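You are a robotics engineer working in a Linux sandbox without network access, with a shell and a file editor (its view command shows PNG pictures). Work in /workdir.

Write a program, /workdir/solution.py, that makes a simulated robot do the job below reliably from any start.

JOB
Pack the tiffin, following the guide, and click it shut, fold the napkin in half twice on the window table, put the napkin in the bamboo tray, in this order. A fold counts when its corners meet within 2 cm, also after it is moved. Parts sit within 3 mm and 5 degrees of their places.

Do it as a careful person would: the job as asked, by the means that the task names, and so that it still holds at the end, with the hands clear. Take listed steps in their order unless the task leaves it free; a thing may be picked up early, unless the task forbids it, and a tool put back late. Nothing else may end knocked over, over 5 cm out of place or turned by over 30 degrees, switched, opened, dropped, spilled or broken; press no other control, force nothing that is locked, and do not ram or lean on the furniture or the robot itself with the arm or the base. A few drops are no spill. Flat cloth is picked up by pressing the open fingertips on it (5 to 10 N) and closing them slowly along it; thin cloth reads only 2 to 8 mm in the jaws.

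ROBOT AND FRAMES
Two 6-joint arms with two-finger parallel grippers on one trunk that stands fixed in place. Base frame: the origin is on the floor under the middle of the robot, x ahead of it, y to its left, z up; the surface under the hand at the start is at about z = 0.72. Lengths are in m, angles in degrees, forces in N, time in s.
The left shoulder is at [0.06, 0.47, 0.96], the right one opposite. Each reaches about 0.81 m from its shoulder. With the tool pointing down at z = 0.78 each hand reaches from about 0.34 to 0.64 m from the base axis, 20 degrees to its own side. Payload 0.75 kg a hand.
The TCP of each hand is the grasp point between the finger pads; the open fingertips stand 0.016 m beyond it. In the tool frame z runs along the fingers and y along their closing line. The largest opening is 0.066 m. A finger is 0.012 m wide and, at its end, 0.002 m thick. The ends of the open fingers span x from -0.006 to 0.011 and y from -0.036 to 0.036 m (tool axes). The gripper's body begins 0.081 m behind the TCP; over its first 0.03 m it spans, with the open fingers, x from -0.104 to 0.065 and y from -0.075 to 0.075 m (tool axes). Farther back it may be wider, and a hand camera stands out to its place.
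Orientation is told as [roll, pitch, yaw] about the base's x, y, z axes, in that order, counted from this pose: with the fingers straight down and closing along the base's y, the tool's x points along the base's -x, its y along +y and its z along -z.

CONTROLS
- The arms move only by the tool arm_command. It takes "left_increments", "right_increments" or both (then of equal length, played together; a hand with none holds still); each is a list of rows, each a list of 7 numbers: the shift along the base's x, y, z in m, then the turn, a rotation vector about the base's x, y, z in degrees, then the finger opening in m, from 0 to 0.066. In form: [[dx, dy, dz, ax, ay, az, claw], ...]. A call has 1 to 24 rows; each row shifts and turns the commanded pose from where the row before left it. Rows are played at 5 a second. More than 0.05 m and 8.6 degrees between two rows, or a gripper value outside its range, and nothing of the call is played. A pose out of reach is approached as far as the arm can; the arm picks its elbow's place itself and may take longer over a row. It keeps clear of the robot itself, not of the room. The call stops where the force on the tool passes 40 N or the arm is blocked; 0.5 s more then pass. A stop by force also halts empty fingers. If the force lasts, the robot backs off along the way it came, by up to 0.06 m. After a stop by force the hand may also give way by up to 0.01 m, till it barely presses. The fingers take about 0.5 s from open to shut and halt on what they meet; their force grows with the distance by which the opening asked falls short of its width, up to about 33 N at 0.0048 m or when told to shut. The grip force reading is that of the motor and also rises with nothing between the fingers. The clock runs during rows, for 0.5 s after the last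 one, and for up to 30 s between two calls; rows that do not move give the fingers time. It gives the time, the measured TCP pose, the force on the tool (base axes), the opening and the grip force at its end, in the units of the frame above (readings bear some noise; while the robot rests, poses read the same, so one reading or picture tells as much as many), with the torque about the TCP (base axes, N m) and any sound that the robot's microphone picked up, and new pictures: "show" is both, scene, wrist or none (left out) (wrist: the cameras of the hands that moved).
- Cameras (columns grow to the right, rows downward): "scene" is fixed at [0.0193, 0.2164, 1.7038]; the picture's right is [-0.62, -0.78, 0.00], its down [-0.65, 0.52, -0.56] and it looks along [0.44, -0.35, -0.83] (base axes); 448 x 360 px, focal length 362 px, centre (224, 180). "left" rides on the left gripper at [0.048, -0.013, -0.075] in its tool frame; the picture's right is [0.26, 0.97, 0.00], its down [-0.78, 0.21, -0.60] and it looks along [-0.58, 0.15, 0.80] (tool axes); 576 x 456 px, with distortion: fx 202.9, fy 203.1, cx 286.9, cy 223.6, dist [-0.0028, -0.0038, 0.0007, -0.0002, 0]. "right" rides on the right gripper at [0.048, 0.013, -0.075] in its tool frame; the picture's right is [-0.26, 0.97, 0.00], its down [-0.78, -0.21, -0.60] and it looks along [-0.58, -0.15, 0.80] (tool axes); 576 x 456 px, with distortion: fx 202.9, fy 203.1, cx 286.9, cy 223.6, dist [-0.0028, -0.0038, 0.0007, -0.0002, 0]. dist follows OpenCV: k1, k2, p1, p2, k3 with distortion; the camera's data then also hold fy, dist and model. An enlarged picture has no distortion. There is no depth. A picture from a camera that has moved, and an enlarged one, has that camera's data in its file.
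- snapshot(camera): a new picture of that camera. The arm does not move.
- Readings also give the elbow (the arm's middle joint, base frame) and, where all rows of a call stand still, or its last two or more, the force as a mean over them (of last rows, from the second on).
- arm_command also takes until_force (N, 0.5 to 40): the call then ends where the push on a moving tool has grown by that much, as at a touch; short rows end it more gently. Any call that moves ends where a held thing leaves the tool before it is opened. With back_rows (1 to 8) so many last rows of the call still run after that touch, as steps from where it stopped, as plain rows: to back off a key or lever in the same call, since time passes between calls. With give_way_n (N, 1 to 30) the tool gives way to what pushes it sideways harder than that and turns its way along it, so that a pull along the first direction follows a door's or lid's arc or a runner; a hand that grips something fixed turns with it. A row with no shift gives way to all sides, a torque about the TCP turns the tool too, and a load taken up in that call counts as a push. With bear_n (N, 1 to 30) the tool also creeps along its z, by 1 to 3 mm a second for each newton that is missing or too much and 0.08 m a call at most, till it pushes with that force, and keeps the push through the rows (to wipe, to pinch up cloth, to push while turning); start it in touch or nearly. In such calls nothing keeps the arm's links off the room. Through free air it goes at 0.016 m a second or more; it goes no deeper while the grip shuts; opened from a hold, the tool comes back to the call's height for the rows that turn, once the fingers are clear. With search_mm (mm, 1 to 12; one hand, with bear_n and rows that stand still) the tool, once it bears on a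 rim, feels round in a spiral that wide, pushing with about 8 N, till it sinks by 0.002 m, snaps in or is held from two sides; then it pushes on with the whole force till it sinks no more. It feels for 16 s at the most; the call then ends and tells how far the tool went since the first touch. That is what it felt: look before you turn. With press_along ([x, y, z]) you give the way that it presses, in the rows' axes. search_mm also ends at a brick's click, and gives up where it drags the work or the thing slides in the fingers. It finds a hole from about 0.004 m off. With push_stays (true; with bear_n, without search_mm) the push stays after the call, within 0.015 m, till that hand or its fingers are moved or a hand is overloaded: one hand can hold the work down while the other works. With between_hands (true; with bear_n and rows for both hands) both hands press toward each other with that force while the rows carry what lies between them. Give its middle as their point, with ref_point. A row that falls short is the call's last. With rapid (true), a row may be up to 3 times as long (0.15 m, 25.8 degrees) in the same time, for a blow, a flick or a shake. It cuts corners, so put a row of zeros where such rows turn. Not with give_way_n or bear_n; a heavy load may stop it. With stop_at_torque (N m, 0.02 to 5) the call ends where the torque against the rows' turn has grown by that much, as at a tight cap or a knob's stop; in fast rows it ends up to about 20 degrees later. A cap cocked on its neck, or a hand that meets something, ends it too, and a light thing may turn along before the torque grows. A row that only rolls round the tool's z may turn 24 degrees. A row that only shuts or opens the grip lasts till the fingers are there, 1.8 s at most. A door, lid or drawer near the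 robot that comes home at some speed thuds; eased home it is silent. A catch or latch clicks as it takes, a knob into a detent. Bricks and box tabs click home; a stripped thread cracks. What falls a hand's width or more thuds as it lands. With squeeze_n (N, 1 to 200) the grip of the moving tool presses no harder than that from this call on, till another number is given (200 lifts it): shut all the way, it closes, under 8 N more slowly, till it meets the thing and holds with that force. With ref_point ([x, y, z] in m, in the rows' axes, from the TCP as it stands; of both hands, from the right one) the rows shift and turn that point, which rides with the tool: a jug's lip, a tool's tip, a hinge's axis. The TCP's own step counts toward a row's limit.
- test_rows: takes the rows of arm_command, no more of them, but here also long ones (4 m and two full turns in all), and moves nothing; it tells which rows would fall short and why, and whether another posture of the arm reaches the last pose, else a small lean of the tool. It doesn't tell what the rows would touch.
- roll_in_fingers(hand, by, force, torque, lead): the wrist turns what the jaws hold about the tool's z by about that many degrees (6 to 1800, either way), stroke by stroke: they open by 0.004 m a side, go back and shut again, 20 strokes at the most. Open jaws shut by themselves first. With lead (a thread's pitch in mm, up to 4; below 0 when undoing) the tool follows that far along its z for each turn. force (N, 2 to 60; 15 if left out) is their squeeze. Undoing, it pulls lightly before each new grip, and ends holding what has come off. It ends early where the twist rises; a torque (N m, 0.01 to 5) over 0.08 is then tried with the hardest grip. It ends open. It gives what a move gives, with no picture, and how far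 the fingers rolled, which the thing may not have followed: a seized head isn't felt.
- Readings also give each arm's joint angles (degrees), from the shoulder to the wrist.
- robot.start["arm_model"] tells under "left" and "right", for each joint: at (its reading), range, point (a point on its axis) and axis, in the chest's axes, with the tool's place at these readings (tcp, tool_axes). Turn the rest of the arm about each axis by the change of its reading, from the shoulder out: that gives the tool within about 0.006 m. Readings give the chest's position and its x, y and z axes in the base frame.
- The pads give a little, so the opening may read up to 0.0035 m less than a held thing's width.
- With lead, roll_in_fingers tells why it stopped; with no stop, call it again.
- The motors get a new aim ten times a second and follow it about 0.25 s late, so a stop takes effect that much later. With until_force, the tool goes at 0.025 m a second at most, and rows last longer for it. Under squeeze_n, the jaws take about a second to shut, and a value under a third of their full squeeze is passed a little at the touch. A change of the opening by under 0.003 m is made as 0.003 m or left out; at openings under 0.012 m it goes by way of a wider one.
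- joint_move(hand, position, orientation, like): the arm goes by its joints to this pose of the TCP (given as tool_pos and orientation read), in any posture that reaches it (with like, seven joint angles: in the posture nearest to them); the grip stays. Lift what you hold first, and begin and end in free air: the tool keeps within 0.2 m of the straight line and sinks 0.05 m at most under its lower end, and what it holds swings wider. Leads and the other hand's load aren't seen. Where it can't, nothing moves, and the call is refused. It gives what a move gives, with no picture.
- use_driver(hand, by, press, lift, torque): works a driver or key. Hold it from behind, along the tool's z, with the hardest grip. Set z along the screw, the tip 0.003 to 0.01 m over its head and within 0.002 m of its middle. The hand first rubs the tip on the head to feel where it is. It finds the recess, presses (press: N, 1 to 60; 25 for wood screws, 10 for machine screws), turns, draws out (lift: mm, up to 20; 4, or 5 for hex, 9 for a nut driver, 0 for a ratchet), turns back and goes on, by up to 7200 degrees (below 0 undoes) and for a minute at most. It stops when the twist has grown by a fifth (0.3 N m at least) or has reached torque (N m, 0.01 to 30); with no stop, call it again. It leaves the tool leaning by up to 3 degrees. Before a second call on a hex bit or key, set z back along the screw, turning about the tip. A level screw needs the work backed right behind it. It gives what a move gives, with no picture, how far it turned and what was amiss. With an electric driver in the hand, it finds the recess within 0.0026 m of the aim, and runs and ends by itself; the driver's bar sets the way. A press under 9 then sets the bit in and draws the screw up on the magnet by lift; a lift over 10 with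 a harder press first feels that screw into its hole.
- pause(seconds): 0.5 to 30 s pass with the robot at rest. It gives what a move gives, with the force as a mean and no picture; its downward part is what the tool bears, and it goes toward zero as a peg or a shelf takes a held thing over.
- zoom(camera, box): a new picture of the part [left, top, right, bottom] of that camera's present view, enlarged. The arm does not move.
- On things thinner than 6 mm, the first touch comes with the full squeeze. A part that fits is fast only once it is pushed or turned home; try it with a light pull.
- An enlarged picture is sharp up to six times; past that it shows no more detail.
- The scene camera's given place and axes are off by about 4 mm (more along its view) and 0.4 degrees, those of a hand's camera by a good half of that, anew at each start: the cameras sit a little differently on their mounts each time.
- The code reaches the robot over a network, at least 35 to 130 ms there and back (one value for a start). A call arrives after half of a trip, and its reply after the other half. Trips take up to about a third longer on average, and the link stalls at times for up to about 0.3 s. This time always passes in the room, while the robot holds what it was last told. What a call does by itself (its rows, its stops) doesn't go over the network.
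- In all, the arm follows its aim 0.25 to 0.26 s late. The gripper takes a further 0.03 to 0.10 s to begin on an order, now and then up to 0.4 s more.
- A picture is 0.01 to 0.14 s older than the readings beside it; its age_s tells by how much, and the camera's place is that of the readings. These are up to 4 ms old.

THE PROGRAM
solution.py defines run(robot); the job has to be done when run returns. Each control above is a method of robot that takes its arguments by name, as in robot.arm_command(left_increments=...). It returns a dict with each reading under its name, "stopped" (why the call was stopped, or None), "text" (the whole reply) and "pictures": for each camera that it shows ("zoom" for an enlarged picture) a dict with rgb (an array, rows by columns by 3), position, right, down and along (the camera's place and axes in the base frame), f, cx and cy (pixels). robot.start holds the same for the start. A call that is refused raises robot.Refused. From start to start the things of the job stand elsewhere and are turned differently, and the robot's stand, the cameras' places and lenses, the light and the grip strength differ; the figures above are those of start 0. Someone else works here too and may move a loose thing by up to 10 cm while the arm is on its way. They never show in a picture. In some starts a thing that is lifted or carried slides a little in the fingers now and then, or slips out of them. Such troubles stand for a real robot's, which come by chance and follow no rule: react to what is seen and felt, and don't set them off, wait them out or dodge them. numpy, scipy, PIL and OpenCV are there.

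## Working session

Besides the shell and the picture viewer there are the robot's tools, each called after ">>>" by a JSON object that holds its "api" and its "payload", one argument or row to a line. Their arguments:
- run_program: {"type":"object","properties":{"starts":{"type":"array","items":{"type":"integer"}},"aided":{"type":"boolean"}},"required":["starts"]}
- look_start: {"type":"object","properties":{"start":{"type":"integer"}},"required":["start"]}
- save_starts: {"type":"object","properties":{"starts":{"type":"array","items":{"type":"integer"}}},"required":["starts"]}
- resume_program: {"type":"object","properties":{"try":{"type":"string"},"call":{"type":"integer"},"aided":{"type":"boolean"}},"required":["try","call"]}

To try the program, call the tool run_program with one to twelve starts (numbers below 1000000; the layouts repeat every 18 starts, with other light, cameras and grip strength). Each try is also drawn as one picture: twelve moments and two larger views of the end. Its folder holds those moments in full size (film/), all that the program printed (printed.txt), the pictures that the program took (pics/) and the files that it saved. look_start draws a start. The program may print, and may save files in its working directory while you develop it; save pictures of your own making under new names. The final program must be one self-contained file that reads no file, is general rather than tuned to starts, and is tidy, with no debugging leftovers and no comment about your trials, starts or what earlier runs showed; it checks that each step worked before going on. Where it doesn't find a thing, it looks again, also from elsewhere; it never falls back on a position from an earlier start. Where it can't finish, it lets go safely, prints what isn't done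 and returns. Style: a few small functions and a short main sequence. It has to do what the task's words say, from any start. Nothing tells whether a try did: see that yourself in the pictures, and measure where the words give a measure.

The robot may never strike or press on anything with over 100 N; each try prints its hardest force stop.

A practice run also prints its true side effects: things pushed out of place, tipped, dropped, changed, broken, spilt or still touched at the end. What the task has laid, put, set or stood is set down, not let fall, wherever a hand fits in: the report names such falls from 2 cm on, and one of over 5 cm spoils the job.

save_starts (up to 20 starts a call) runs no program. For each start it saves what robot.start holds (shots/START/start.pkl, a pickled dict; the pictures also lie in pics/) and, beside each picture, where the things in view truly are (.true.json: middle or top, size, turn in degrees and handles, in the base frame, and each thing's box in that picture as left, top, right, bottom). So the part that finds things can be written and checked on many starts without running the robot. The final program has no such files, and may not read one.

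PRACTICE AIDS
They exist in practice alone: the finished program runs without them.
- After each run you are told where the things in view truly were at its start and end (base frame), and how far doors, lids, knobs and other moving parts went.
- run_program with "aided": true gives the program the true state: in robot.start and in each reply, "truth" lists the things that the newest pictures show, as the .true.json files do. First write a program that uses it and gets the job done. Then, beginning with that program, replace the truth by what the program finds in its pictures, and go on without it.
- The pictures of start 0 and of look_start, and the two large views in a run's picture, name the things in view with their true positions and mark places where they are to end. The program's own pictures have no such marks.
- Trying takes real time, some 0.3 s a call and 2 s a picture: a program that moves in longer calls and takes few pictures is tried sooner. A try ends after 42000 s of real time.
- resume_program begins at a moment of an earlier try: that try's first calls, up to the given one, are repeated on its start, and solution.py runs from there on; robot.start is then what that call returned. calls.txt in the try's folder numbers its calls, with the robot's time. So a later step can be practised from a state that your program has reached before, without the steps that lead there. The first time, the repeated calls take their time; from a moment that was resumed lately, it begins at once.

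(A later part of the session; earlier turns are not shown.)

View /workdir/v/a.png

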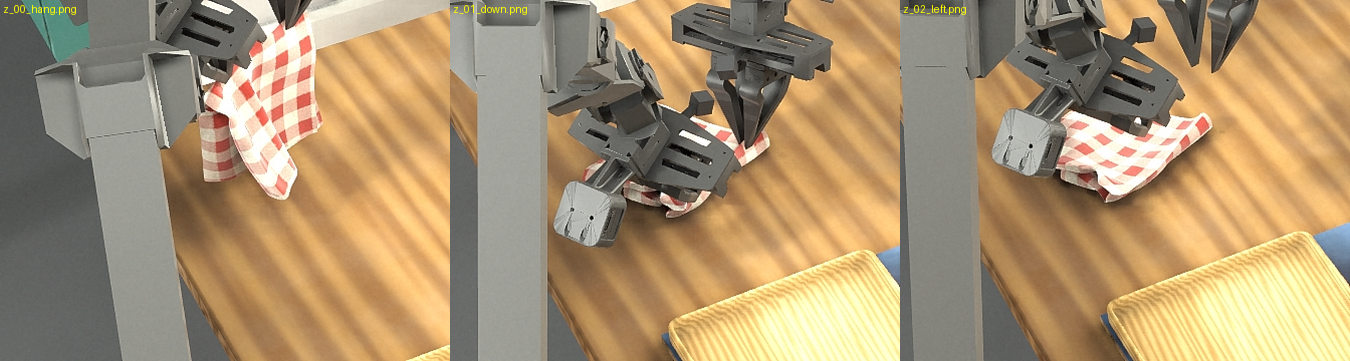

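```bash
cd /workdir; tail -32 runs/082_start4/calls.txt | cut -c1-130; cp runs/082_start4/state.pkl data/s82_4.pkl; python3 -c "
import pickle; s=pickle.load(open('data/s82_4.pkl','rb')); print(s['model']['left']['range'], s['model']['right']['range']); print([o for o in s['T'] if o['name']=='napkin'])"
```

```text
100 152.7 s arm_command
101 153.5 s arm_command
102 154.2 s arm_command
103 156.6 s arm_command
104 157.8 s arm_command
105 157.8 s snapshot
106 157.9 s snapshot
107 160.0 s arm_command
108 160.0 s snapshot
109 160.8 s arm_command
110 161.6 s arm_command
111 161.6 s snapshot
112 173.2 s arm_command
113 173.2 s snapshot
114 180.3 s arm_command
115 182.2 s arm_command
116 182.2 s snapshot
117 183.3 s arm_command
118 184.2 s arm_command
119 185.0 s arm_command
120 185.7 s arm_command
121 185.8 s snapshot
122 185.8 s snapshot
123 189.7 s arm_command
124 189.7 s snapshot
125 189.8 s zoom
126 194.3 s arm_command
127 195.0 s arm_command
128 195.1 s zoom
129 201.0 s arm_command
130 203.6 s arm_command
131 203.7 s zoom
[[-175.0, 175.0], [-104.0, 70.0], [0.0, 0.0], [2.0, 178.0], [-175.0, 175.0], [-105.0, 126.0], [-175.0, 175.0]] [[-175.0, 175.0], [-104.0, 70.0], [0.0, 0.0], [2.0, 178.0], [-175.0, 175.0], [-105.0, 126.0], [-175.0, 175.0]]
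[{'name': 'napkin', 'centre': [0.364, 0.042, 0.727], 'corners': [[0.34, -0.035, 0.738], [0.452, 0.022, 0.731], [0.385, 0.134, 0.724], [0.281, 0.065, 0.721]], 'top_z': 0.751, 'own_corners': [[0.385, 0.134, 0.724], [0.381, 0.122, 0.721], [0.393, 0.117, 0.721], [0.383, 0.133, 0.725]], 'lies_open': 0.26}]
```

```bash
cd /workdir && cat > t36.py <<'E'
def run(robot):
    d=Dev(robot,'/workdir/data/s82_4.pkl'); L,R=d.L,d.R; m=lambda v:str((np.array(v)*1e3).round().astype(int).tolist()).replace(' ','')
    an=D(-149); back=an+np.pi; ahead=an+np.pi/2; rots={L:hand_pose(back,.27,an),R:hand_pose(an,.4,back)}; ims=[]
    if DRY: R.move(*R.reaching(P(.38,0,.94),hand_pose(1.5))); L.move(P(.33,.3,.96),hand_pose(.5)); R.move(*tip_pose(P(.359,.011,.73),rots[R])); L.move(*tip_pose(P(.42,.058,.73),rots[L]))
    L.opening=R.opening=0
    def meas(tag,way,k):
        if DRY: return print(tag,np.degrees([L.q,R.q]).round().astype(int).tolist(),end='')
        r=d.scene(at((L.tip+R.tip)/2-.05*heading(way),.74),.13)
        if tag!='hang': ims.append(cv2.resize(r['pictures']['zoom']['rgb'][...,::-1],(320,256))); cv2.imwrite('m.png',np.vstack([np.hstack((ims+[ims[0]*0]*8)[i:i+4]) for i in (0,4)]))
        c=corners(d); B=np.array([heading(way),heading(way+np.pi/2),UP])
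        print(tag,m((np.array([[-.5,.5,.5,-.5],[-.5,-.5,.5,.5],[.5,-.5,.5,-.5]])@c@B.T)[:,k].T),end=' ')
        if len(k)==2: print('MAX',round(1e3*max(np.linalg.norm(u-q) for u in c for q in c)),m(((c-L.tip)@-B[0])[[2,1,0,3]]),[round(np.degrees(np.arcsin(A.rot[:,2]@heading(way)))) for A in (L,R)],end=' ')
    half=at(L.tip-R.tip,0)*.5; cur=at((L.tip+R.tip)/2,TABLE_Z)
    H=lambda way,ll,lr:{L:(half,leaning(-D(ll),way)@rots[L]),R:(-half,leaning(-D(lr),way)@rots[R])}
    settle(carry(H(0,0,0),ahead,[(cur+.03*UP,0)]),.003)
    steep=((-.14,.145),(-.12,.105),(-.1,.082),(-.04,.028),(0,.014)); short=((-.125,.145),(-.105,.108),(-.085,.08),(-.03,.028),(0,.014))
    E1,E2,E3=P(.395,.005,TABLE_Z),P(.38,.105,TABLE_Z),P(.385,.08,TABLE_Z); last=H(0,0,0)
    try:
      for way,end,path,ll,lr in ((ahead,E1,short,0,0),(ahead,E2,steep,25,20),(ahead,E2,short,25,20),(ahead+np.pi,E3,steep,0,0),(ahead+np.pi,E3,steep,40,0),(ahead+np.pi,E3,short,40,0),(ahead,E1,steep,0,0)):
        print('\nway',round(np.degrees(way)),path is short,ll,end=' '); begin=end+path[0][0]*heading(way); h=H(way,ll,lr)
        carry(last,ahead,[(cur+.145*UP,0)]); carry(h,ahead,[(cur+(begin-cur)*k+path[0][1]*UP,0) for k in (.5,1,1,1,1)]); meas('hang',way,[2])
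        settle(carry(h,ahead,[(end+w*heading(way)+z*UP,0) for w,z in path[1:]],.012),.004); meas('down',way,[0,1]); cur=end; last=h
    except Trouble as e: print(e)
    d.save()
E
cat t_common.py t36.py > t.py; ./build.sh t.py; DRY=1 python3 dry.py 4 | tail
```

```text
way -59 True 0 hang [[41, 27, 87, 15, 70, 64], [73, 43, 62, -19, 60, -134]]down [[45, 63, 47, 16, 72, 68], [61, 43, 91, -25, 29, -133]]
way -59 False 25 hang [[36, 28, 90, 4, 90, 66], [71, 55, 44, 6, 46, -140]]down [[41, 64, 47, 8, 92, 71], [61, 52, 75, 10, 24, -157]]
way -59 True 25 hang [[37, 31, 86, 4, 92, 67], [71, 55, 44, 2, 50, -139]]down [[41, 64, 47, 8, 92, 71], [61, 52, 75, 10, 24, -157]]
way 121 False 0 hang [[42, 54, 42, 24, 66, 60], [52, 28, 88, -13, 43, -155]]down [[40, 51, 70, 16, 64, 61], [66, 53, 70, -22, 41, -134]]
way 121 False 40 hang [[40, 45, 66, 41, 43, 38], [52, 28, 88, -13, 43, -155]]down [[34, 41, 106, 86, 30, -21], [66, 53, 70, -22, 41, -134]]
way 121 True 40 hang [[40, 42, 72, 43, 41, 35], [53, 29, 87, -14, 44, -153]]down [[34, 41, 106, 86, 30, -21], [66, 53, 70, -22, 41, -134]]
way -59 False 0 hang [[41, 25, 91, 15, 69, 63], [74, 46, 57, -19, 62, -133]]down [[45, 63, 47, 16, 72, 68], [61, 43, 91, -25, 29, -133]]dry ok 84.39999999999999 34
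```

>>> {"api": "resume_program", "payload": {
  "try": "082_start4",
  "call": 116,
  "aided": true
}}

```text
start 4: the program ran to its end; ended at 264 s after 55 calls; force stops 0; side effects: tf napkin is still touched; picture: runs/083_start4/film.png
truly, at the start (base frame, m): yellow rice tin middle [0.528, -0.429, 0.752], turned -90.0 degrees; roti roll middle [0.309, -0.409, 0.739], turned 97.0 degrees; roti roll middle [0.431, -0.532, 0.739], turned -172.0 degrees; roti roll middle [0.412, -0.43, 0.739], turned 0.0 degrees; laddoo sweet middle [0.498, -0.219, 0.747], turned -90.0 degrees; laddoo sweet middle [0.498, -0.294, 0.747], turned -90.0 degrees; laddoo sweet middle [0.593, -0.217, 0.747], turned 163.0 degrees; laddoo sweet middle [0.593, -0.297, 0.747], turned -177.0 degrees; red tiffin tin middle [0.333, -0.567, 0.752], turned -90.0 degrees; green tiffin tin middle [0.419, -0.693, 0.755], turned -90.0 degrees; tiffin lid middle [0.518, -0.579, 0.744], turned -90.0 degrees; napkin middle [0.361, 0.124, 0.72], its own corners [[0.215, 0.247, 0.721], [0.236, -0.013, 0.721], [0.498, 0.005, 0.721], [0.477, 0.264, 0.722]], 100% lying open; window table top [0.605, -0.45, 0.72], turned -90.0 degrees; tray top [0.364, -0.257, 0.733], turned -90.0 degrees; bamboo tray middle [0.364, -0.257, 0.739], turned -90.0 degrees; blue board middle [0.433, -0.455, 0.724], turned -90.0 degrees
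truly, at the end (base frame, m): yellow rice tin middle [0.528, -0.429, 0.752], turned -90.0 degrees; roti roll middle [0.309, -0.409, 0.739], turned 97.0 degrees; roti roll middle [0.431, -0.532, 0.739], turned -172.0 degrees; roti roll middle [0.412, -0.43, 0.739], turned 0.0 degrees; laddoo sweet middle [0.498, -0.219, 0.747], turned -90.0 degrees; laddoo sweet middle [0.498, -0.294, 0.747], turned -90.0 degrees; laddoo sweet middle [0.593, -0.217, 0.747], turned 163.0 degrees; laddoo sweet middle [0.593, -0.297, 0.747], turned -177.0 degrees; red tiffin tin middle [0.333, -0.567, 0.752], turned -90.0 degrees; green tiffin tin middle [0.419, -0.693, 0.755], turned -90.0 degrees; tiffin lid middle [0.518, -0.579, 0.744], turned -90.0 degrees; napkin middle [0.364, 0.041, 0.728], its own corners [[0.401, 0.138, 0.721], [0.366, 0.115, 0.721], [0.376, 0.105, 0.721], [0.39, 0.126, 0.723]], 25% lying open; window table top [0.605, -0.45, 0.72], turned -90.0 degrees; tray top [0.364, -0.257, 0.733], turned -90.0 degrees; bamboo tray middle [0.364, -0.257, 0.739], turned -90.0 degrees; blue board middle [0.433, -0.455, 0.724], turned -90.0 degrees

way -59 True 0 hang [[-1,2,-2]] down [[6,3,4],[-30,0,9]] MAX 38 [101,108,110,111] [5, 0] 
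way -59 False 25 hang [[-4,5,-4]] down [[10,4,2],[-27,13,21]] MAX 49 [101,108,116,114] [-17, -18] 
way -59 True 25 hang [[-3,4,-2]] down [[8,2,3],[-29,4,14]] MAX 43 [98,103,108,109] [-17, -18] 
way 121 False 0 hang [[3,6,2]] down [[-12,11,-13],[15,-5,-8]] MAX 31 [114,112,113,89] [0, 0] 
way 121 False 40 hang [[4,5,3]] down [[-3,8,-3],[6,-1,-19]] MAX 25 [112,116,116,105] [-38, 0] 
way 121 True 40 hang [[4,7,2]] down [[-12,17,-14],[13,-6,-10]] MAX 35 [112,116,117,86] [-38, 0] 
way -59 False 0 hang [[3,9,-1]] down [[6,9,5],[-32,-6,10]] MAX 42 [96,110,111,107] [4, 0]
```

View /workdir/runs/083_start4/m.png

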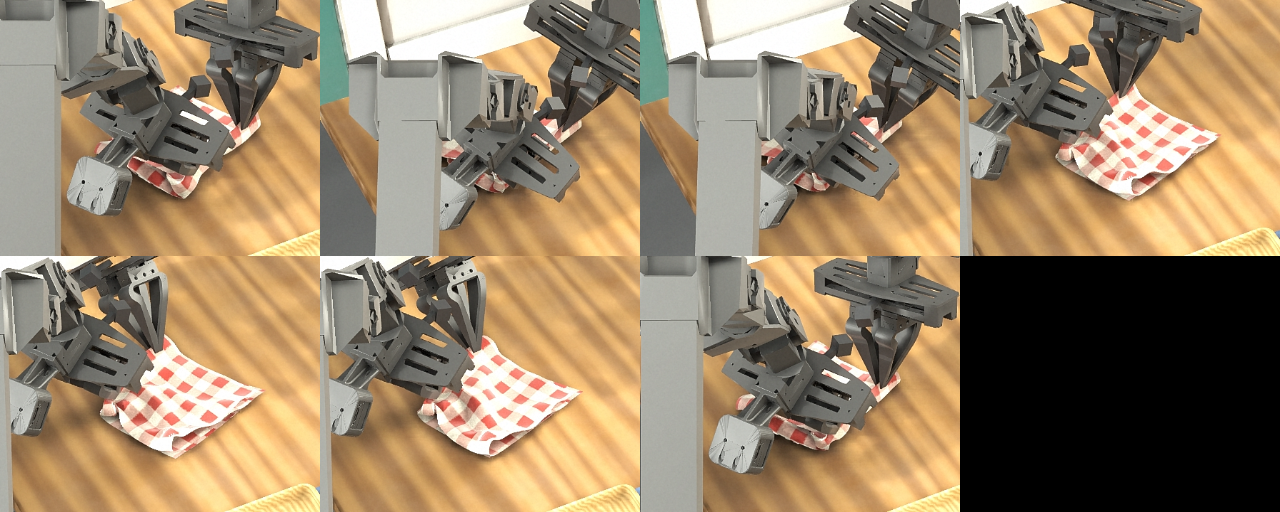

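```bash
cd /workdir; cat > t37.py <<'E'
def run(robot):
    k=int(open('/workdir/k.txt').read()); DRY or open('/workdir/k.txt','w').write(str(k+1))
    d=Dev(robot,'/workdir/data/s82_4.pkl'); L,R=d.L,d.R; m=lambda v:str((np.array(v)*1e3).round().astype(int).tolist()).replace(' ','')
    an=D(-149); back=an+np.pi; ahead=an+np.pi/2; rots={L:hand_pose(back,.27,an),R:hand_pose(an,.4,back)}; ims=[]
    if DRY: R.move(*R.reaching(P(.38,0,.94),hand_pose(1.5))); L.move(P(.33,.3,.96),hand_pose(.5)); R.move(*tip_pose(P(.359,.011,.73),rots[R])); L.move(*tip_pose(P(.42,.058,.73),rots[L]))
    L.opening=R.opening=0
    def meas(tag,way):
        if DRY: return print(tag,np.degrees([L.q,R.q]).round().astype(int).tolist())
        r=d.scene(at((L.tip+R.tip)/2-.03*heading(way),.75),.13); im=cv2.resize(r['pictures']['zoom']['rgb'][...,::-1],(320,256)); ims.append(im)
        cv2.imwrite('m.png',np.vstack([np.hstack((ims+[ims[0]*0]*8)[i:i+4]) for i in (0,4)]))
        c=corners(d); B=np.array([-heading(way),heading(way+np.pi/2),UP]); o=d.true('napkin')[0]
        print(tag,m(((np.array([mine(d,u) for u in c])-at(L.tip,TABLE_Z))@B.T)[[2,1,0,3]].T),'MAX',round(1e3*max(np.linalg.norm(u-q) for u in c for q in c)),[round(np.degrees(np.arcsin(A.rot[:,2]@heading(way)))) for A in (L,R)])
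    half=at(L.tip-R.tip,0)*.5; cur=at((L.tip+R.tip)/2,TABLE_Z)
    H=lambda way,ll,lr:{L:(half,leaning(-D(ll),way)@rots[L]),R:(-half,leaning(-D(lr),way)@rots[R])}
    h=H(0,0,0); settle(carry(h,ahead,[(cur+.03*UP,0)]),.003); spin=D(-14); way=ahead+spin; end=P(.385,.005,TABLE_Z); begin=end-.21*heading(way)
    try:
        carry(h,ahead,[(cur+.145*UP,0)]); carry(h,ahead,[(cur+(begin-cur)*k+.145*UP,spin*k) for k in (.25,.5,.75,1,1,1,1)]); meas('hang',way)
        for w,z in ((-.19,.105),(-.17,.082),(-.14,.055),(-.11,.028),(-.07,.014),(-.035,.014),(0,.014)):
            carry(h,ahead,[(end+w*heading(way)+z*UP,spin)],.012); meas(z,way)
    except Trouble as e: print(e)
E
cat t_common.py t37.py > t.py; ./build.sh t.py; DRY=1 python3 dry.py 4 | tail
```

```text
hang [[34, 21, 99, 12, 71, 43], [74, 56, 41, -9, 51, -117]]
0.105 [[35, 27, 97, 13, 66, 43], [74, 58, 43, -13, 53, -117]]
0.082 [[37, 32, 93, 13, 65, 44], [74, 60, 42, -17, 58, -117]]
0.055 [[39, 39, 86, 14, 64, 46], [74, 63, 42, -22, 63, -118]]
0.028 [[41, 46, 78, 14, 64, 48], [73, 60, 53, -24, 57, -116]]
0.014 [[43, 54, 65, 14, 69, 51], [70, 54, 68, -27, 48, -114]]
0.014 [[45, 61, 51, 13, 76, 55], [68, 49, 78, -28, 42, -113]]
0.014 [[45, 64, 45, 17, 73, 53], [65, 45, 86, -31, 37, -112]]
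dry ok 29.799999999999997 15
```

>>> {"api": "resume_program", "payload": {
  "try": "082_start4",
  "call": 116,
  "aided": true
}}

```text
start 4: the program ran to its end; ended at 198 s after 15 calls; force stops 0; side effects: tf napkin is still touched; picture: runs/084_start4/film.png
truly, at the start (base frame, m): yellow rice tin middle [0.528, -0.429, 0.752], turned -90.0 degrees; roti roll middle [0.309, -0.409, 0.739], turned 97.0 degrees; roti roll middle [0.431, -0.532, 0.739], turned -172.0 degrees; roti roll middle [0.412, -0.43, 0.739], turned 0.0 degrees; laddoo sweet middle [0.498, -0.219, 0.747], turned -90.0 degrees; laddoo sweet middle [0.498, -0.294, 0.747], turned -90.0 degrees; laddoo sweet middle [0.593, -0.217, 0.747], turned 163.0 degrees; laddoo sweet middle [0.593, -0.297, 0.747], turned -177.0 degrees; red tiffin tin middle [0.333, -0.567, 0.752], turned -90.0 degrees; green tiffin tin middle [0.419, -0.693, 0.755], turned -90.0 degrees; tiffin lid middle [0.518, -0.579, 0.744], turned -90.0 degrees; napkin middle [0.361, 0.124, 0.72], its own corners [[0.215, 0.247, 0.721], [0.236, -0.013, 0.721], [0.498, 0.005, 0.721], [0.477, 0.264, 0.722]], 100% lying open; window table top [0.605, -0.45, 0.72], turned -90.0 degrees; tray top [0.364, -0.257, 0.733], turned -90.0 degrees; bamboo tray middle [0.364, -0.257, 0.739], turned -90.0 degrees; blue board middle [0.433, -0.455, 0.724], turned -90.0 degrees
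truly, at the end (base frame, m): yellow rice tin middle [0.528, -0.429, 0.752], turned -90.0 degrees; roti roll middle [0.309, -0.409, 0.739], turned 97.0 degrees; roti roll middle [0.431, -0.532, 0.739], turned -172.0 degrees; roti roll middle [0.412, -0.43, 0.739], turned 0.0 degrees; laddoo sweet middle [0.498, -0.219, 0.747], turned -90.0 degrees; laddoo sweet middle [0.498, -0.294, 0.747], turned -90.0 degrees; laddoo sweet middle [0.593, -0.217, 0.747], turned 163.0 degrees; laddoo sweet middle [0.593, -0.297, 0.747], turned -177.0 degrees; red tiffin tin middle [0.333, -0.567, 0.752], turned -90.0 degrees; green tiffin tin middle [0.419, -0.693, 0.755], turned -90.0 degrees; tiffin lid middle [0.518, -0.579, 0.744], turned -90.0 degrees; napkin middle [0.33, 0.151, 0.738], its own corners [[0.393, 0.204, 0.723], [0.379, 0.201, 0.722], [0.384, 0.196, 0.721], [0.386, 0.21, 0.727]], 20% lying open; window table top [0.605, -0.45, 0.72], turned -90.0 degrees; tray top [0.364, -0.257, 0.733], turned -90.0 degrees; bamboo tray middle [0.364, -0.257, 0.739], turned -90.0 degrees
hang [[-18,-14,1,0],[13,19,27,23],[41,40,37,42]] MAX 24 [1, -25]
0.105 [[-14,-10,-11,4],[14,15,26,22],[1,1,1,1]] MAX 19 [1, -19]
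0.082 [[10,16,14,24],[15,13,26,22],[1,1,4,4]] MAX 15 [0, -13]
0.055 [[38,45,44,53],[18,14,29,23],[1,1,4,6]] MAX 16 [0, -5]
  !! t=197.5 ["right hand out of reach, approached as far as the arm can: row 3 (row 3: the arm would meet the robot's body; "]
the hands cannot keep in step
```

View /workdir/runs/084_start4/m.png

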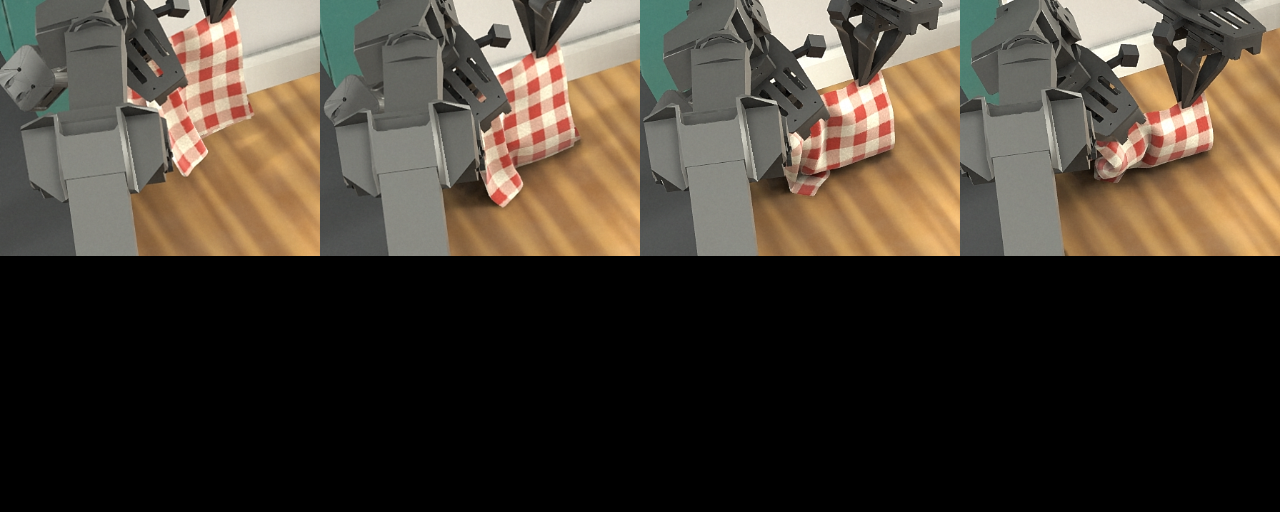

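```bash
cd /workdir; cat > t38.py <<'E'
def run(robot):
    k=int(open('/workdir/k.txt').read()); DRY or open('/workdir/k.txt','w').write(str(k+1))
    d=Dev(robot,'/workdir/data/s82_4.pkl'); L,R=d.L,d.R; m=lambda v:str((np.array(v)*1e3).round().astype(int).tolist()).replace(' ','')
    an=D(-149); back=an+np.pi; ahead=an+np.pi/2; rots={L:hand_pose(back,.27,an),R:hand_pose(an,.4,back)}; ims=[]
    if DRY: R.move(*R.reaching(P(.38,0,.94),hand_pose(1.5))); L.move(P(.33,.3,.96),hand_pose(.5)); R.move(*tip_pose(P(.359,.011,.73),rots[R])); L.move(*tip_pose(P(.42,.058,.73),rots[L]))
    L.opening=R.opening=0
    def meas(tag,way):
        if DRY: return print(tag,np.degrees([L.q,R.q]).round().astype(int).tolist())
        r=d.scene(at((L.tip+R.tip)/2-.03*heading(way),.75) if tag!='left' else P(.38,.05,.73),.13); im=cv2.resize(r['pictures']['zoom']['rgb'][...,::-1],(320,256)); ims.append(im)
        cv2.imwrite('m.png',np.vstack([np.hstack((ims+[ims[0]*0]*8)[i:i+4]) for i in (0,4)]))
        c=corners(d); B=np.array([-heading(way),heading(way+np.pi/2),UP]); o=d.true('napkin')[0]
        print(tag,m(((np.array([mine(d,u) for u in c])-at(L.tip,TABLE_Z))@B.T)[[2,1,0,3]].T),'MAX',round(1e3*max(np.linalg.norm(u-q) for u in c for q in c)),[round(np.degrees(np.arcsin(A.rot[:,2]@heading(way)))) for A in (L,R)],R.width,R.squeeze)
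    half=at(L.tip-R.tip,0)*.5; cur=at((L.tip+R.tip)/2,TABLE_Z)
    H=lambda way,ll,lr:{L:(half,leaning(-D(ll),way)@rots[L]),R:(-half,leaning(-D(lr),way)@rots[R])}
    h=H(0,0,0); settle(carry(h,ahead,[(cur+.03*UP,0)]),.003); spin=0; way=ahead+spin; end=P(.41,.02,TABLE_Z); begin=end-.14*heading(way)
    try:
        carry(h,ahead,[(cur+(begin-cur)*k+.145*UP,spin*k) for k in (0,.25,.5,.75,1,1,1)]); meas('hang',way)
        for w,z in ((-.12,.105),(-.1,.082),(-.04,.028),(0,.014),(.02,.014)):
            carry(h,ahead,[(end+w*heading(way)+z*UP,spin)],.012); meas(z,way)
        let_go([L,R],way); L.move(P(.33,.3,.96),hand_pose(.5)); R.move(P(.3,-.3,.96)); meas('left',way)
    except Trouble as e: print(e)
    d.save()
E
cat t_common.py t38.py > t.py; ./build.sh t.py; DRY=1 python3 dry.py 4 | tail -3
```

```text
0.014 [[43, 62, 49, 19, 66, 62], [58, 45, 87, -23, 30, -138]]
left [[33, -5, 115, -1, 69, 59], [37, -23, 136, -5, 45, -174]]
dry ok 35.2 16
```

>>> {"api": "resume_program", "payload": {
  "try": "082_start4",
  "call": 114,
  "aided": true
}}

```text
start 4: the program ran to its end; ended at 204 s after 21 calls; force stops 0; side effects: none; picture: runs/085_start4/film.png
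truly, at the start (base frame, m): yellow rice tin middle [0.528, -0.429, 0.752], turned -90.0 degrees; roti roll middle [0.309, -0.409, 0.739], turned 97.0 degrees; roti roll middle [0.431, -0.532, 0.739], turned -172.0 degrees; roti roll middle [0.412, -0.43, 0.739], turned 0.0 degrees; laddoo sweet middle [0.498, -0.219, 0.747], turned -90.0 degrees; laddoo sweet middle [0.498, -0.294, 0.747], turned -90.0 degrees; laddoo sweet middle [0.593, -0.217, 0.747], turned 163.0 degrees; laddoo sweet middle [0.593, -0.297, 0.747], turned -177.0 degrees; red tiffin tin middle [0.333, -0.567, 0.752], turned -90.0 degrees; green tiffin tin middle [0.419, -0.693, 0.755], turned -90.0 degrees; tiffin lid middle [0.518, -0.579, 0.744], turned -90.0 degrees; napkin middle [0.361, 0.124, 0.72], its own corners [[0.215, 0.247, 0.721], [0.236, -0.013, 0.721], [0.498, 0.005, 0.721], [0.477, 0.264, 0.722]], 100% lying open; window table top [0.605, -0.45, 0.72], turned -90.0 degrees; tray top [0.364, -0.257, 0.733], turned -90.0 degrees; bamboo tray middle [0.364, -0.257, 0.739], turned -90.0 degrees; blue board middle [0.433, -0.455, 0.724], turned -90.0 degrees
truly, at the end (base frame, m): yellow rice tin middle [0.528, -0.429, 0.752], turned -90.0 degrees; roti roll middle [0.309, -0.409, 0.739], turned 97.0 degrees; roti roll middle [0.431, -0.532, 0.739], turned -172.0 degrees; roti roll middle [0.412, -0.43, 0.739], turned 0.0 degrees; laddoo sweet middle [0.498, -0.219, 0.747], turned -90.0 degrees; laddoo sweet middle [0.498, -0.294, 0.747], turned -90.0 degrees; laddoo sweet middle [0.593, -0.217, 0.747], turned 163.0 degrees; laddoo sweet middle [0.593, -0.297, 0.747], turned -177.0 degrees; red tiffin tin middle [0.333, -0.567, 0.752], turned -90.0 degrees; green tiffin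 tin middle [0.419, -0.693, 0.755], turned -90.0 degrees; tiffin lid middle [0.518, -0.579, 0.744], turned -90.0 degrees; napkin middle [0.388, 0.038, 0.727], its own corners [[0.409, 0.131, 0.722], [0.396, 0.116, 0.721], [0.42, 0.105, 0.721], [0.41, 0.131, 0.723]], 26% lying open; window table top [0.605, -0.45, 0.72], turned -90.0 degrees; tray top [0.364, -0.257, 0.733], turned -90.0 degrees; bamboo tray middle [0.364, -0.257, 0.739], turned -90.0 degrees; blue board middle [0.433, -0.455, 0.724], turned -90.0 degrees
hang [[-23,-4,4,8],[3,15,26,26],[34,32,31,37]] MAX 39 [0, 0] 0.0019 28.5
0.105 [[-28,-14,-1,18],[16,11,27,25],[1,1,1,1]] MAX 47 [1, 0] 0.0019 28.0
0.082 [[-16,5,20,37],[17,13,28,24],[1,0,1,1]] MAX 53 [0, 0] 0.0019 28.5
0.028 [[43,68,86,103],[20,12,27,18],[1,1,1,3]] MAX 59 [0, 0] 0.0019 28.3
0.014 [[76,100,113,113],[16,2,13,13],[1,1,2,4]] MAX 37 [4, 0] 0.0019 27.8
0.014 [[86,107,113,112],[14,-3,15,15],[1,1,1,3]] MAX 27 [9, 0] 0.0019 28.1
left [[-210,-188,-182,-183],[-25,-40,-21,-20],[1,1,2,3]] MAX 28 [2, -1] 0.02 0.1
```

View /workdir/runs/085_start4/m.png

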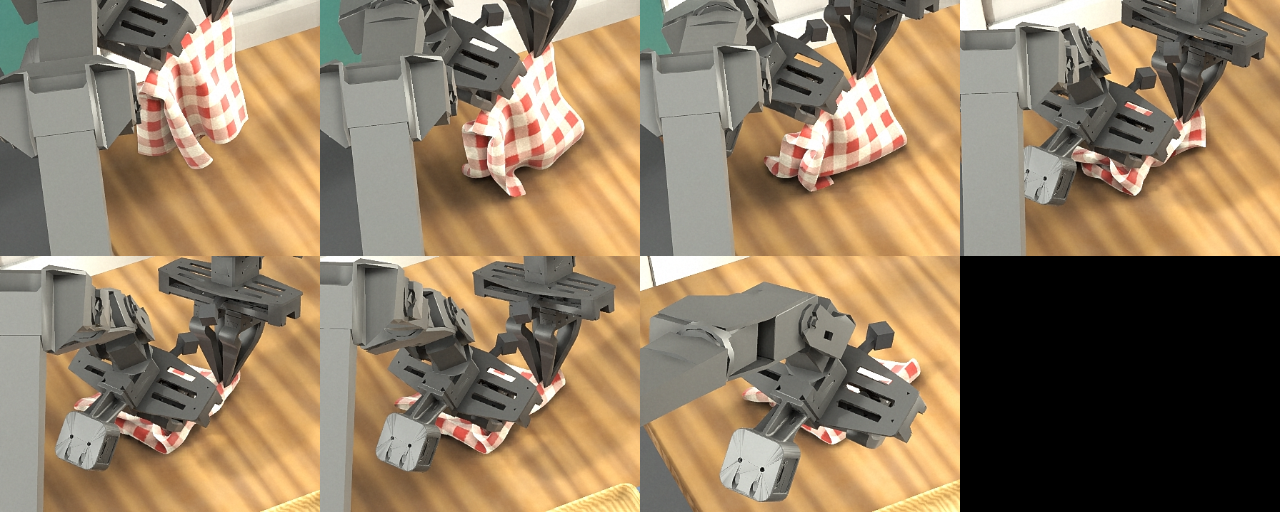

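```bash
cd /workdir && python3 - <<'E'
s=open('src/70_napkin.py').read()
s=s.replace("WIDE, RUCK, RISE, ORDER = 0.046, 0.013, 0.004, 0","WIDE, RUCK, RISE, MODE, RIN, RLEAN = 0.046, 0.013, 0.004, 0, 0.05, 0.27")
s=s.replace("right.opening, left.opening, red = 0.04, WIDE, red * across","right.opening, left.opening, red = WIDE if MODE else 0.04, WIDE, red * across")
s=s.replace("box.middle + 0.03 * inward, hand_pose(box.angle, 0.4, back)","box.middle + RIN * inward, hand_pose(box.angle, RLEAN, back)")
a=s.index('    if ORDER:'); b=s.index('    DEBUG("shut", [left, right], [])')
s=s[:a]+'''    left.grip(0.0, 3)
    DEBUG("see", "left")
    if MODE:
        stroke({right: np.linspace(right.opening, 0.022, 4)[1:]})
        lift_off([right], RISE)
        right.grip(0.0, 2)
    else:
        pinch_layer([right])
    DEBUG("see", "right")
'''+s[b:]
s=s.replace("if arm.width > 0.004]","if arm.width > JAM]").replace("WIDE, RUCK,","JAM = 0.004\nWIDE, RUCK,")
s=s.replace("SECOND_END, SECOND_WAY = np.array([0.395, 0.005, TABLE_Z])","SECOND_END, SECOND_WAY = np.array([0.405, 0.015, TABLE_Z])")
s=s.replace("box.angle + np.pi / 2, 0.14, 0.145)","box.angle + np.pi / 2, 0.155, 0.145)")
s=s.replace("((0.02 - run, 0.105), (-0.1, 0.082), (-0.04, 0.028), (0, 0.014))","((0.02 - run, 0.105), (-0.1, 0.082), (-0.04, 0.028), (0, 0.014))")
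open('src/70_napkin.py','w').write(s)
s=open('t_naph.py').read()
s=s.replace("""r=d.scene(q,h); cv2.imwrite('z_%02d_%s.png'%(d.n,tag),r['pictures']['zoom']['rgb'][...,::-1]); d.n+=1""","""add(d.scene(q,h)['pictures']['zoom']['rgb'])
    def add(im):
        d.ims.append(cv2.resize(im[...,::-1].clip(0,255).astype(np.uint8),(280,224))); n=(len(d.ims)+4)//5
        cv2.imwrite('m.png',np.vstack([np.hstack((d.ims+[d.ims[0]*0]*5)[5*i:5*i+5]) for i in range(n)]))""")
s=s.replace("""v=d.look(L,a[0]); d.ims.append(cv2.resize(v.rgb[110:290,200:400,::-1].clip(0,255).astype(np.uint8),None,fx=1.3,fy=1.3)); cv2.imwrite('m.png',np.hstack(d.ims)); c""","""v=d.look(R if a[0] in('right','press','keel') else L,a[0]); a[0] in('ruck','rise') or add(v.rgb[90:290,170:420]); c""")
s=s.replace("""else: p(tag,m((np.array([[-.5,.5,.5,-.5],[-.5,-.5,.5,.5],[.5,-.5,.5,-.5]])@c@B.T)[:,k].T))""","""else: p(tag,m(((c-c.mean(0))@B.T*[-1,1,1])[[2,1,0,3]].T[[0,1,2] if tag=='hang' else [0,1]]))""")
s=s.replace("pic(tag,at(R.tip,.75) if d.stage>1 else P(.39,0,.75),.16)","pic(tag,at(R.tip,.75)+.02*Y if d.stage>1 else P(.39,0,.75),.14 if d.stage>1 else .18)")
open('t_naph.py','w').write(s)
E
cat > t35.py <<'E'
CASES={4:(P(.387,.030,TABLE_Z),-149),3:(P(.385,.037,TABLE_Z),-149),12:(P(.388,.038,TABLE_Z),-148)}
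VAR=[(4,0,.05),(4,1,.05)]
def run(robot):
    k=int(open('/workdir/k.txt').read()); DRY or open('/workdir/k.txt','w').write(str(k+1)); S,O,I=VAR[k%len(VAR)]; print(VAR[k%len(VAR)],end=' ')
    d=Dev(robot,'/workdir/data/s67_%d.pkl'%S); L,R=d.L,d.R; napkin_hooks(d); d.stage=2; globals().update(MODE=O,RIN=I,JAM=.006)
    if DRY: R.move(*R.reaching(P(.38,0,.94),hand_pose(1.5))); L.move(P(.33,.3,.96),hand_pose(.5))
    an=D(CASES[S][1]); box=Box(CASES[S][0],np.array([.13,.26]),an,turn(an*UP).T[:2])
    second_fold(L,R,box,1)
    park(L); R.move(P(.33,-.2,.95)); DRY or d.pic('end',P(.38,.06,.72),.12)
    d.save()
E
sed -i 's/    globals().update(DEBUG=dbg,nap=lambda \*a:None)/    globals().update(DEBUG=dbg,nap=lambda *a:None); d.pic=pic/' t_naph.py
echo 0 > k.txt; cat t_common.py t_naph.py t35.py > t.py; ./build.sh t.py; DRY=1 V=1 python3 dry.py 4 | tail
```

```text
(4, 0, 0.05) shut l [420,58,735] q[43 59 55 15 72 66] z[-0.24 -0.13 -0.96] r [342,0,732] q[  63   46   82  -14   40 -141] z[ 0.23  0.14 -0.96]
shut l [420,58,735] q[43 59 55 15 72 66] z[-0.24 -0.13 -0.96] r [342,0,732] q[  63   46   82  -14   40 -141] z[ 0.23  0.14 -0.96]
hang l [365,176,867] q[37 23 94 15 69 59] z[-0.23 -0.14 -0.96] r [284,115,863] q[  72   52   44   -8   71 -139] z[ 0.18  0.19 -0.96]
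down l [445,43,736] q[43 64 45 15 74 66] z[-0.21 -0.17 -0.96] r [365,-14,735] q[  60   46   82  -13   39 -145] z[ 0.23  0.14 -0.96]Traceback (most recent call last):
  File "/workdir/dry.py", line 35, in <module>
    G['run'](r); print('dry ok',r.t,r.calls)
    ~~~~~~~~^^^
  File "solution.py", line 1552, in run
    second_fold(L,R,box,1)
    ~~~~~~~~~~~^^^^^^^^^^^
  File "solution.py", line 1402, in second_fold
    let_go(poses, box.angle + np.pi / 2)
    ~~~~~~^^^^^^^^^^^^^^^^^^^^^^^^^^^^^^
  File "solution.py", line 1339, in let_go
    sweep({arm: [(arm.pos + way * heading(toward) + rise * away(arm.rot), arm.rot) for way, rise in ((0.02, 0.02), (0.025, 0.08))] for arm in arms}, 0.01)
    ~~~~~^^^^^^^^^^^^^^^^^^^^^^^^^^^^^^^^^^^^^^^^^^^^^^^^^^^^^^^^^^^^^^^^^^^^^^^^^^^^^^^^^^^^^^^^^^^^^^^^^^^^^^^^^^^^^^^^^^^^^^^^^^^^^^^^^^^^^^^^^^^^^^^^^
  File "solution.py", line 266, in sweep
    return follow(poses)
  File "solution.py", line 243, in follow
    raise Mishap(f"the {arm.side} arm cannot reach {np.round(way[-1][0], 3)}")
<run_path>.Mishap: the left arm cannot reach [0.472 0.035 0.829]
```

>>> {"api": "resume_program", "payload": {
  "try": "067_start4",
  "call": 73,
  "aided": true
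}}

```text
start 4: the program ran to its end; ended at 193 s after 60 calls; force stops 0; side effects: none; picture: runs/086_start4/film.png
truly, at the start (base frame, m): yellow rice tin middle [0.528, -0.429, 0.752], turned -90.0 degrees; roti roll middle [0.309, -0.409, 0.739], turned 97.0 degrees; roti roll middle [0.431, -0.532, 0.739], turned -172.0 degrees; roti roll middle [0.412, -0.43, 0.739], turned 0.0 degrees; laddoo sweet middle [0.498, -0.219, 0.747], turned -90.0 degrees; laddoo sweet middle [0.498, -0.294, 0.747], turned -90.0 degrees; laddoo sweet middle [0.593, -0.217, 0.747], turned 163.0 degrees; laddoo sweet middle [0.593, -0.297, 0.747], turned -177.0 degrees; red tiffin tin middle [0.333, -0.567, 0.752], turned -90.0 degrees; green tiffin tin middle [0.419, -0.693, 0.755], turned -90.0 degrees; tiffin lid middle [0.518, -0.579, 0.744], turned -90.0 degrees; napkin middle [0.361, 0.124, 0.72], its own corners [[0.215, 0.247, 0.721], [0.236, -0.013, 0.721], [0.498, 0.005, 0.721], [0.477, 0.264, 0.722]], 100% lying open; window table top [0.605, -0.45, 0.72], turned -90.0 degrees; tray top [0.364, -0.257, 0.733], turned -90.0 degrees; bamboo tray middle [0.364, -0.257, 0.739], turned -90.0 degrees; blue board middle [0.433, -0.455, 0.724], turned -90.0 degrees
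truly, at the end (base frame, m): yellow rice tin middle [0.528, -0.429, 0.752], turned -90.0 degrees; roti roll middle [0.309, -0.409, 0.739], turned 97.0 degrees; roti roll middle [0.431, -0.532, 0.739], turned -172.0 degrees; roti roll middle [0.412, -0.43, 0.739], turned 0.0 degrees; laddoo sweet middle [0.498, -0.219, 0.747], turned -90.0 degrees; laddoo sweet middle [0.498, -0.294, 0.747], turned -90.0 degrees; laddoo sweet middle [0.593, -0.217, 0.747], turned 163.0 degrees; laddoo sweet middle [0.593, -0.297, 0.747], turned -177.0 degrees; red tiffin tin middle [0.333, -0.567, 0.752], turned -90.0 degrees; green tiffin tin middle [0.419, -0.693, 0.755], turned -90.0 degrees; tiffin lid middle [0.518, -0.579, 0.744], turned -90.0 degrees; napkin middle [0.379, 0.054, 0.728], its own corners [[0.397, 0.146, 0.722], [0.387, 0.132, 0.721], [0.404, 0.131, 0.721], [0.398, 0.145, 0.724]], 27% lying open; window table top [0.605, -0.45, 0.72], turned -90.0 degrees; tray top [0.364, -0.257, 0.733], turned -90.0 degrees; bamboo tray middle [0.364, -0.257, 0.739], turned -90.0 degrees; blue board middle [0.433, -0.455, 0.724], turned -90.0 degrees
(4, 0, 0.05) hov [[-2,1]] hov [[-3,1]] r+1l-4 l-0 ruck [7,5,6,7] rise [5,8,8,5] left [14,13,17,13] w 4.1 right [13,10,12,13] w 2.2 4.1 w 2.2 1.9 hang [[-13,-9,12,10],[-3,-1,2,1],[2,-2,-3,2]] down [[-11,-1,7,5],[3,-12,5,4]] left [[-10,-1,6,5],[3,-11,4,5]] MAX2 17 t=188
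```

View /workdir/runs/086_start4/m.png

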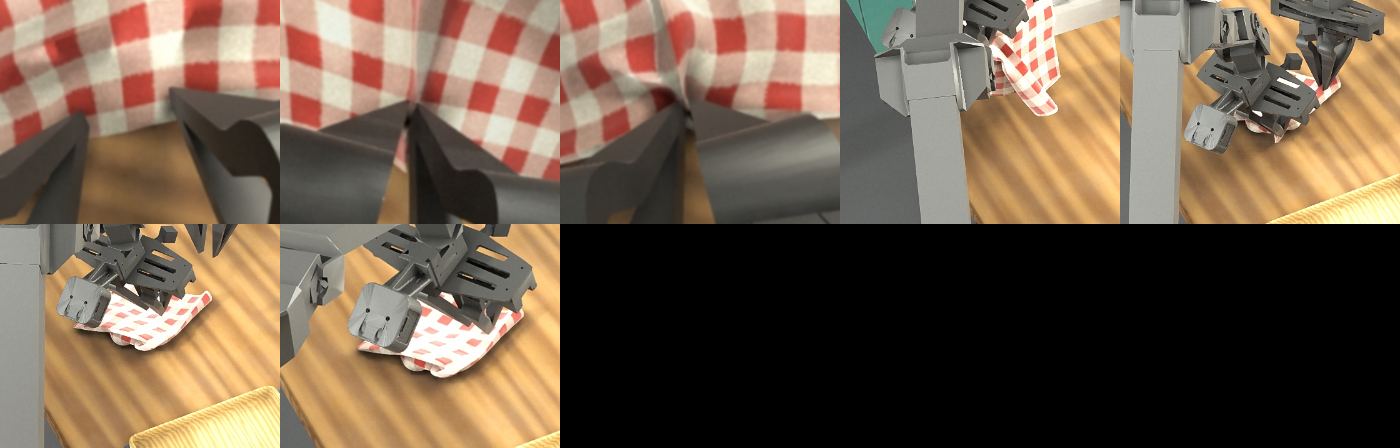

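```bash
cd /workdir; cat k.txt
```

```text
1
```

```bash
cd /workdir && python3 - <<'E'
s=open('src/70_napkin.py').read()
s=s.replace('''def drape(holds, ahead, end, toward, run, drop):''','''def drape(holds, ahead, end, toward, path):''')
s=s.replace('''    begin = end - run * heading(toward)
''','''    begin, *slope = [end + way * heading(toward) + height * UP for way, height in path]
''')
s=s.replace('''[(start + (begin - start) * k + drop * UP, spin * k) for k''','''[(at(start + (begin - start) * k, begin[2]), spin * k) for k''')
a=s.index("    slope = [(end + way"); b=s.index('    DEBUG("down", toward)')
s=s[:a]+'''    settle(carry(holds, ahead, [(point, spin) for point in slope], 0.012), 0.004)
'''+s[b:]
s=s.replace("FIRST_END, FIRST_WAY, 0.15, 0.145)","FIRST_END, FIRST_WAY, FIRST_PATH)").replace("box.angle + np.pi / 2, 0.155, 0.145)","box.angle + np.pi / 2, SECOND_PATH)")
s=s.replace("JAM = 0.004","""FIRST_PATH = ((-0.15, 0.145), (-0.13, 0.105), (-0.1, 0.082), (-0.04, 0.028), (0, 0.014))
SECOND_PATH = ((-0.2, 0.145), (-0.18, 0.105), (-0.14, 0.072), (-0.025, 0.06), (0, 0.014))
JAM = 0.004""")
s=s.replace("""[(arm.pos + way * heading(toward) + rise * away(arm.rot), arm.rot) for way, rise in ((0.02, 0.02), (0.025, 0.08))] for arm in arms}, 0.01)""","""[arm.reaching(arm.tip + way * heading(toward) + rise * away(arm.rot), arm.rot) for way, rise in ((0.02, 0.02), (0.025, 0.08))]
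           for arm in arms}, 0.01)""")
s=s.replace("SECOND_END, SECOND_WAY = np.array([0.405, 0.015, TABLE_Z])","SECOND_END, SECOND_WAY = np.array([0.41, 0.005, TABLE_Z])")
open('src/70_napkin.py','w').write(s)
E
sed -i 's/R.move(P(.33,-.2,.95)); DRY/R.move(P(.33,-.4,.95),hand_pose(-1)); DRY/' t35.py
echo 0 > k.txt; cat t_common.py t_naph.py t35.py > t.py; ./build.sh t.py; DRY=1 V=1 python3 dry.py 4 2>&1 | tail -4
```

```text
shut l [420,58,735] q[43 59 55 15 72 66] z[-0.24 -0.13 -0.96] r [342,0,732] q[  63   46   82  -14   40 -141] z[ 0.23  0.14 -0.96]
hang l [347,205,867] q[ 35  18 102  15  66  57] z[-0.23 -0.14 -0.96] r [266,143,863] q[  72   52   45   -1   64 -139] z[ 0.11  0.33 -0.94]
down l [450,33,736] q[42 62 48 18 68 63] z[-0.17 -0.24 -0.96] r [371,-23,735] q[  59   45   84  -13   38 -147] z[ 0.23  0.14 -0.96]
dry ok 54.4 24
```

>>> {"api": "resume_program", "payload": {
  "try": "067_start4",
  "call": 73,
  "aided": true
}}

```text
start 4: the program ran to its end; ended at 209 s after 63 calls; force stops 0; side effects: none; picture: runs/087_start4/film.png
truly, at the start (base frame, m): yellow rice tin middle [0.528, -0.429, 0.752], turned -90.0 degrees; roti roll middle [0.309, -0.409, 0.739], turned 97.0 degrees; roti roll middle [0.431, -0.532, 0.739], turned -172.0 degrees; roti roll middle [0.412, -0.43, 0.739], turned 0.0 degrees; laddoo sweet middle [0.498, -0.219, 0.747], turned -90.0 degrees; laddoo sweet middle [0.498, -0.294, 0.747], turned -90.0 degrees; laddoo sweet middle [0.593, -0.217, 0.747], turned 163.0 degrees; laddoo sweet middle [0.593, -0.297, 0.747], turned -177.0 degrees; red tiffin tin middle [0.333, -0.567, 0.752], turned -90.0 degrees; green tiffin tin middle [0.419, -0.693, 0.755], turned -90.0 degrees; tiffin lid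 middle [0.518, -0.579, 0.744], turned -90.0 degrees; napkin middle [0.361, 0.124, 0.72], its own corners [[0.215, 0.247, 0.721], [0.236, -0.013, 0.721], [0.498, 0.005, 0.721], [0.477, 0.264, 0.722]], 100% lying open; window table top [0.605, -0.45, 0.72], turned -90.0 degrees; tray top [0.364, -0.257, 0.733], turned -90.0 degrees; bamboo tray middle [0.364, -0.257, 0.739], turned -90.0 degrees; blue board middle [0.433, -0.455, 0.724], turned -90.0 degrees
truly, at the end (base frame, m): yellow rice tin middle [0.528, -0.429, 0.752], turned -90.0 degrees; roti roll middle [0.309, -0.409, 0.739], turned 97.0 degrees; roti roll middle [0.431, -0.532, 0.739], turned -172.0 degrees; roti roll middle [0.412, -0.43, 0.739], turned 0.0 degrees; laddoo sweet middle [0.498, -0.219, 0.747], turned -90.0 degrees; laddoo sweet middle [0.498, -0.294, 0.747], turned -90.0 degrees; laddoo sweet middle [0.593, -0.217, 0.747], turned 163.0 degrees; laddoo sweet middle [0.593, -0.297, 0.747], turned -177.0 degrees; red tiffin tin middle [0.333, -0.567, 0.752], turned -90.0 degrees; green tiffin tin middle [0.419, -0.693, 0.755], turned -90.0 degrees; tiffin lid middle [0.518, -0.579, 0.744], turned -90.0 degrees; napkin middle [0.389, 0.048, 0.725], its own corners [[0.407, 0.138, 0.723], [0.405, 0.127, 0.722], [0.416, 0.128, 0.721], [0.414, 0.139, 0.723]], 27% lying open; window table top [0.605, -0.45, 0.72], turned -90.0 degrees; tray top [0.364, -0.257, 0.733], turned -90.0 degrees; blue board middle [0.433, -0.455, 0.724], turned -90.0 degrees; bamboo tray middle [0.364, -0.257, 0.739], turned -90.0 degrees
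(4, 0, 0.05) hov [[-2,0]] hov [[-3,1]] r+1l-4 l-2 ruck [7,6,6,7] rise [4,8,8,4] left [15,11,15,13] w 4.1 right [12,10,12,11] w 3.3 4.1 w 3.0 3.3 hang [[-7,-5,-1,14],[0,-7,0,7],[2,-3,-4,4]] down [[-7,-2,5,4],[2,-8,-1,6]] left [[-7,-2,6,3],[2,-8,0,6]] MAX2 15 t=197
```

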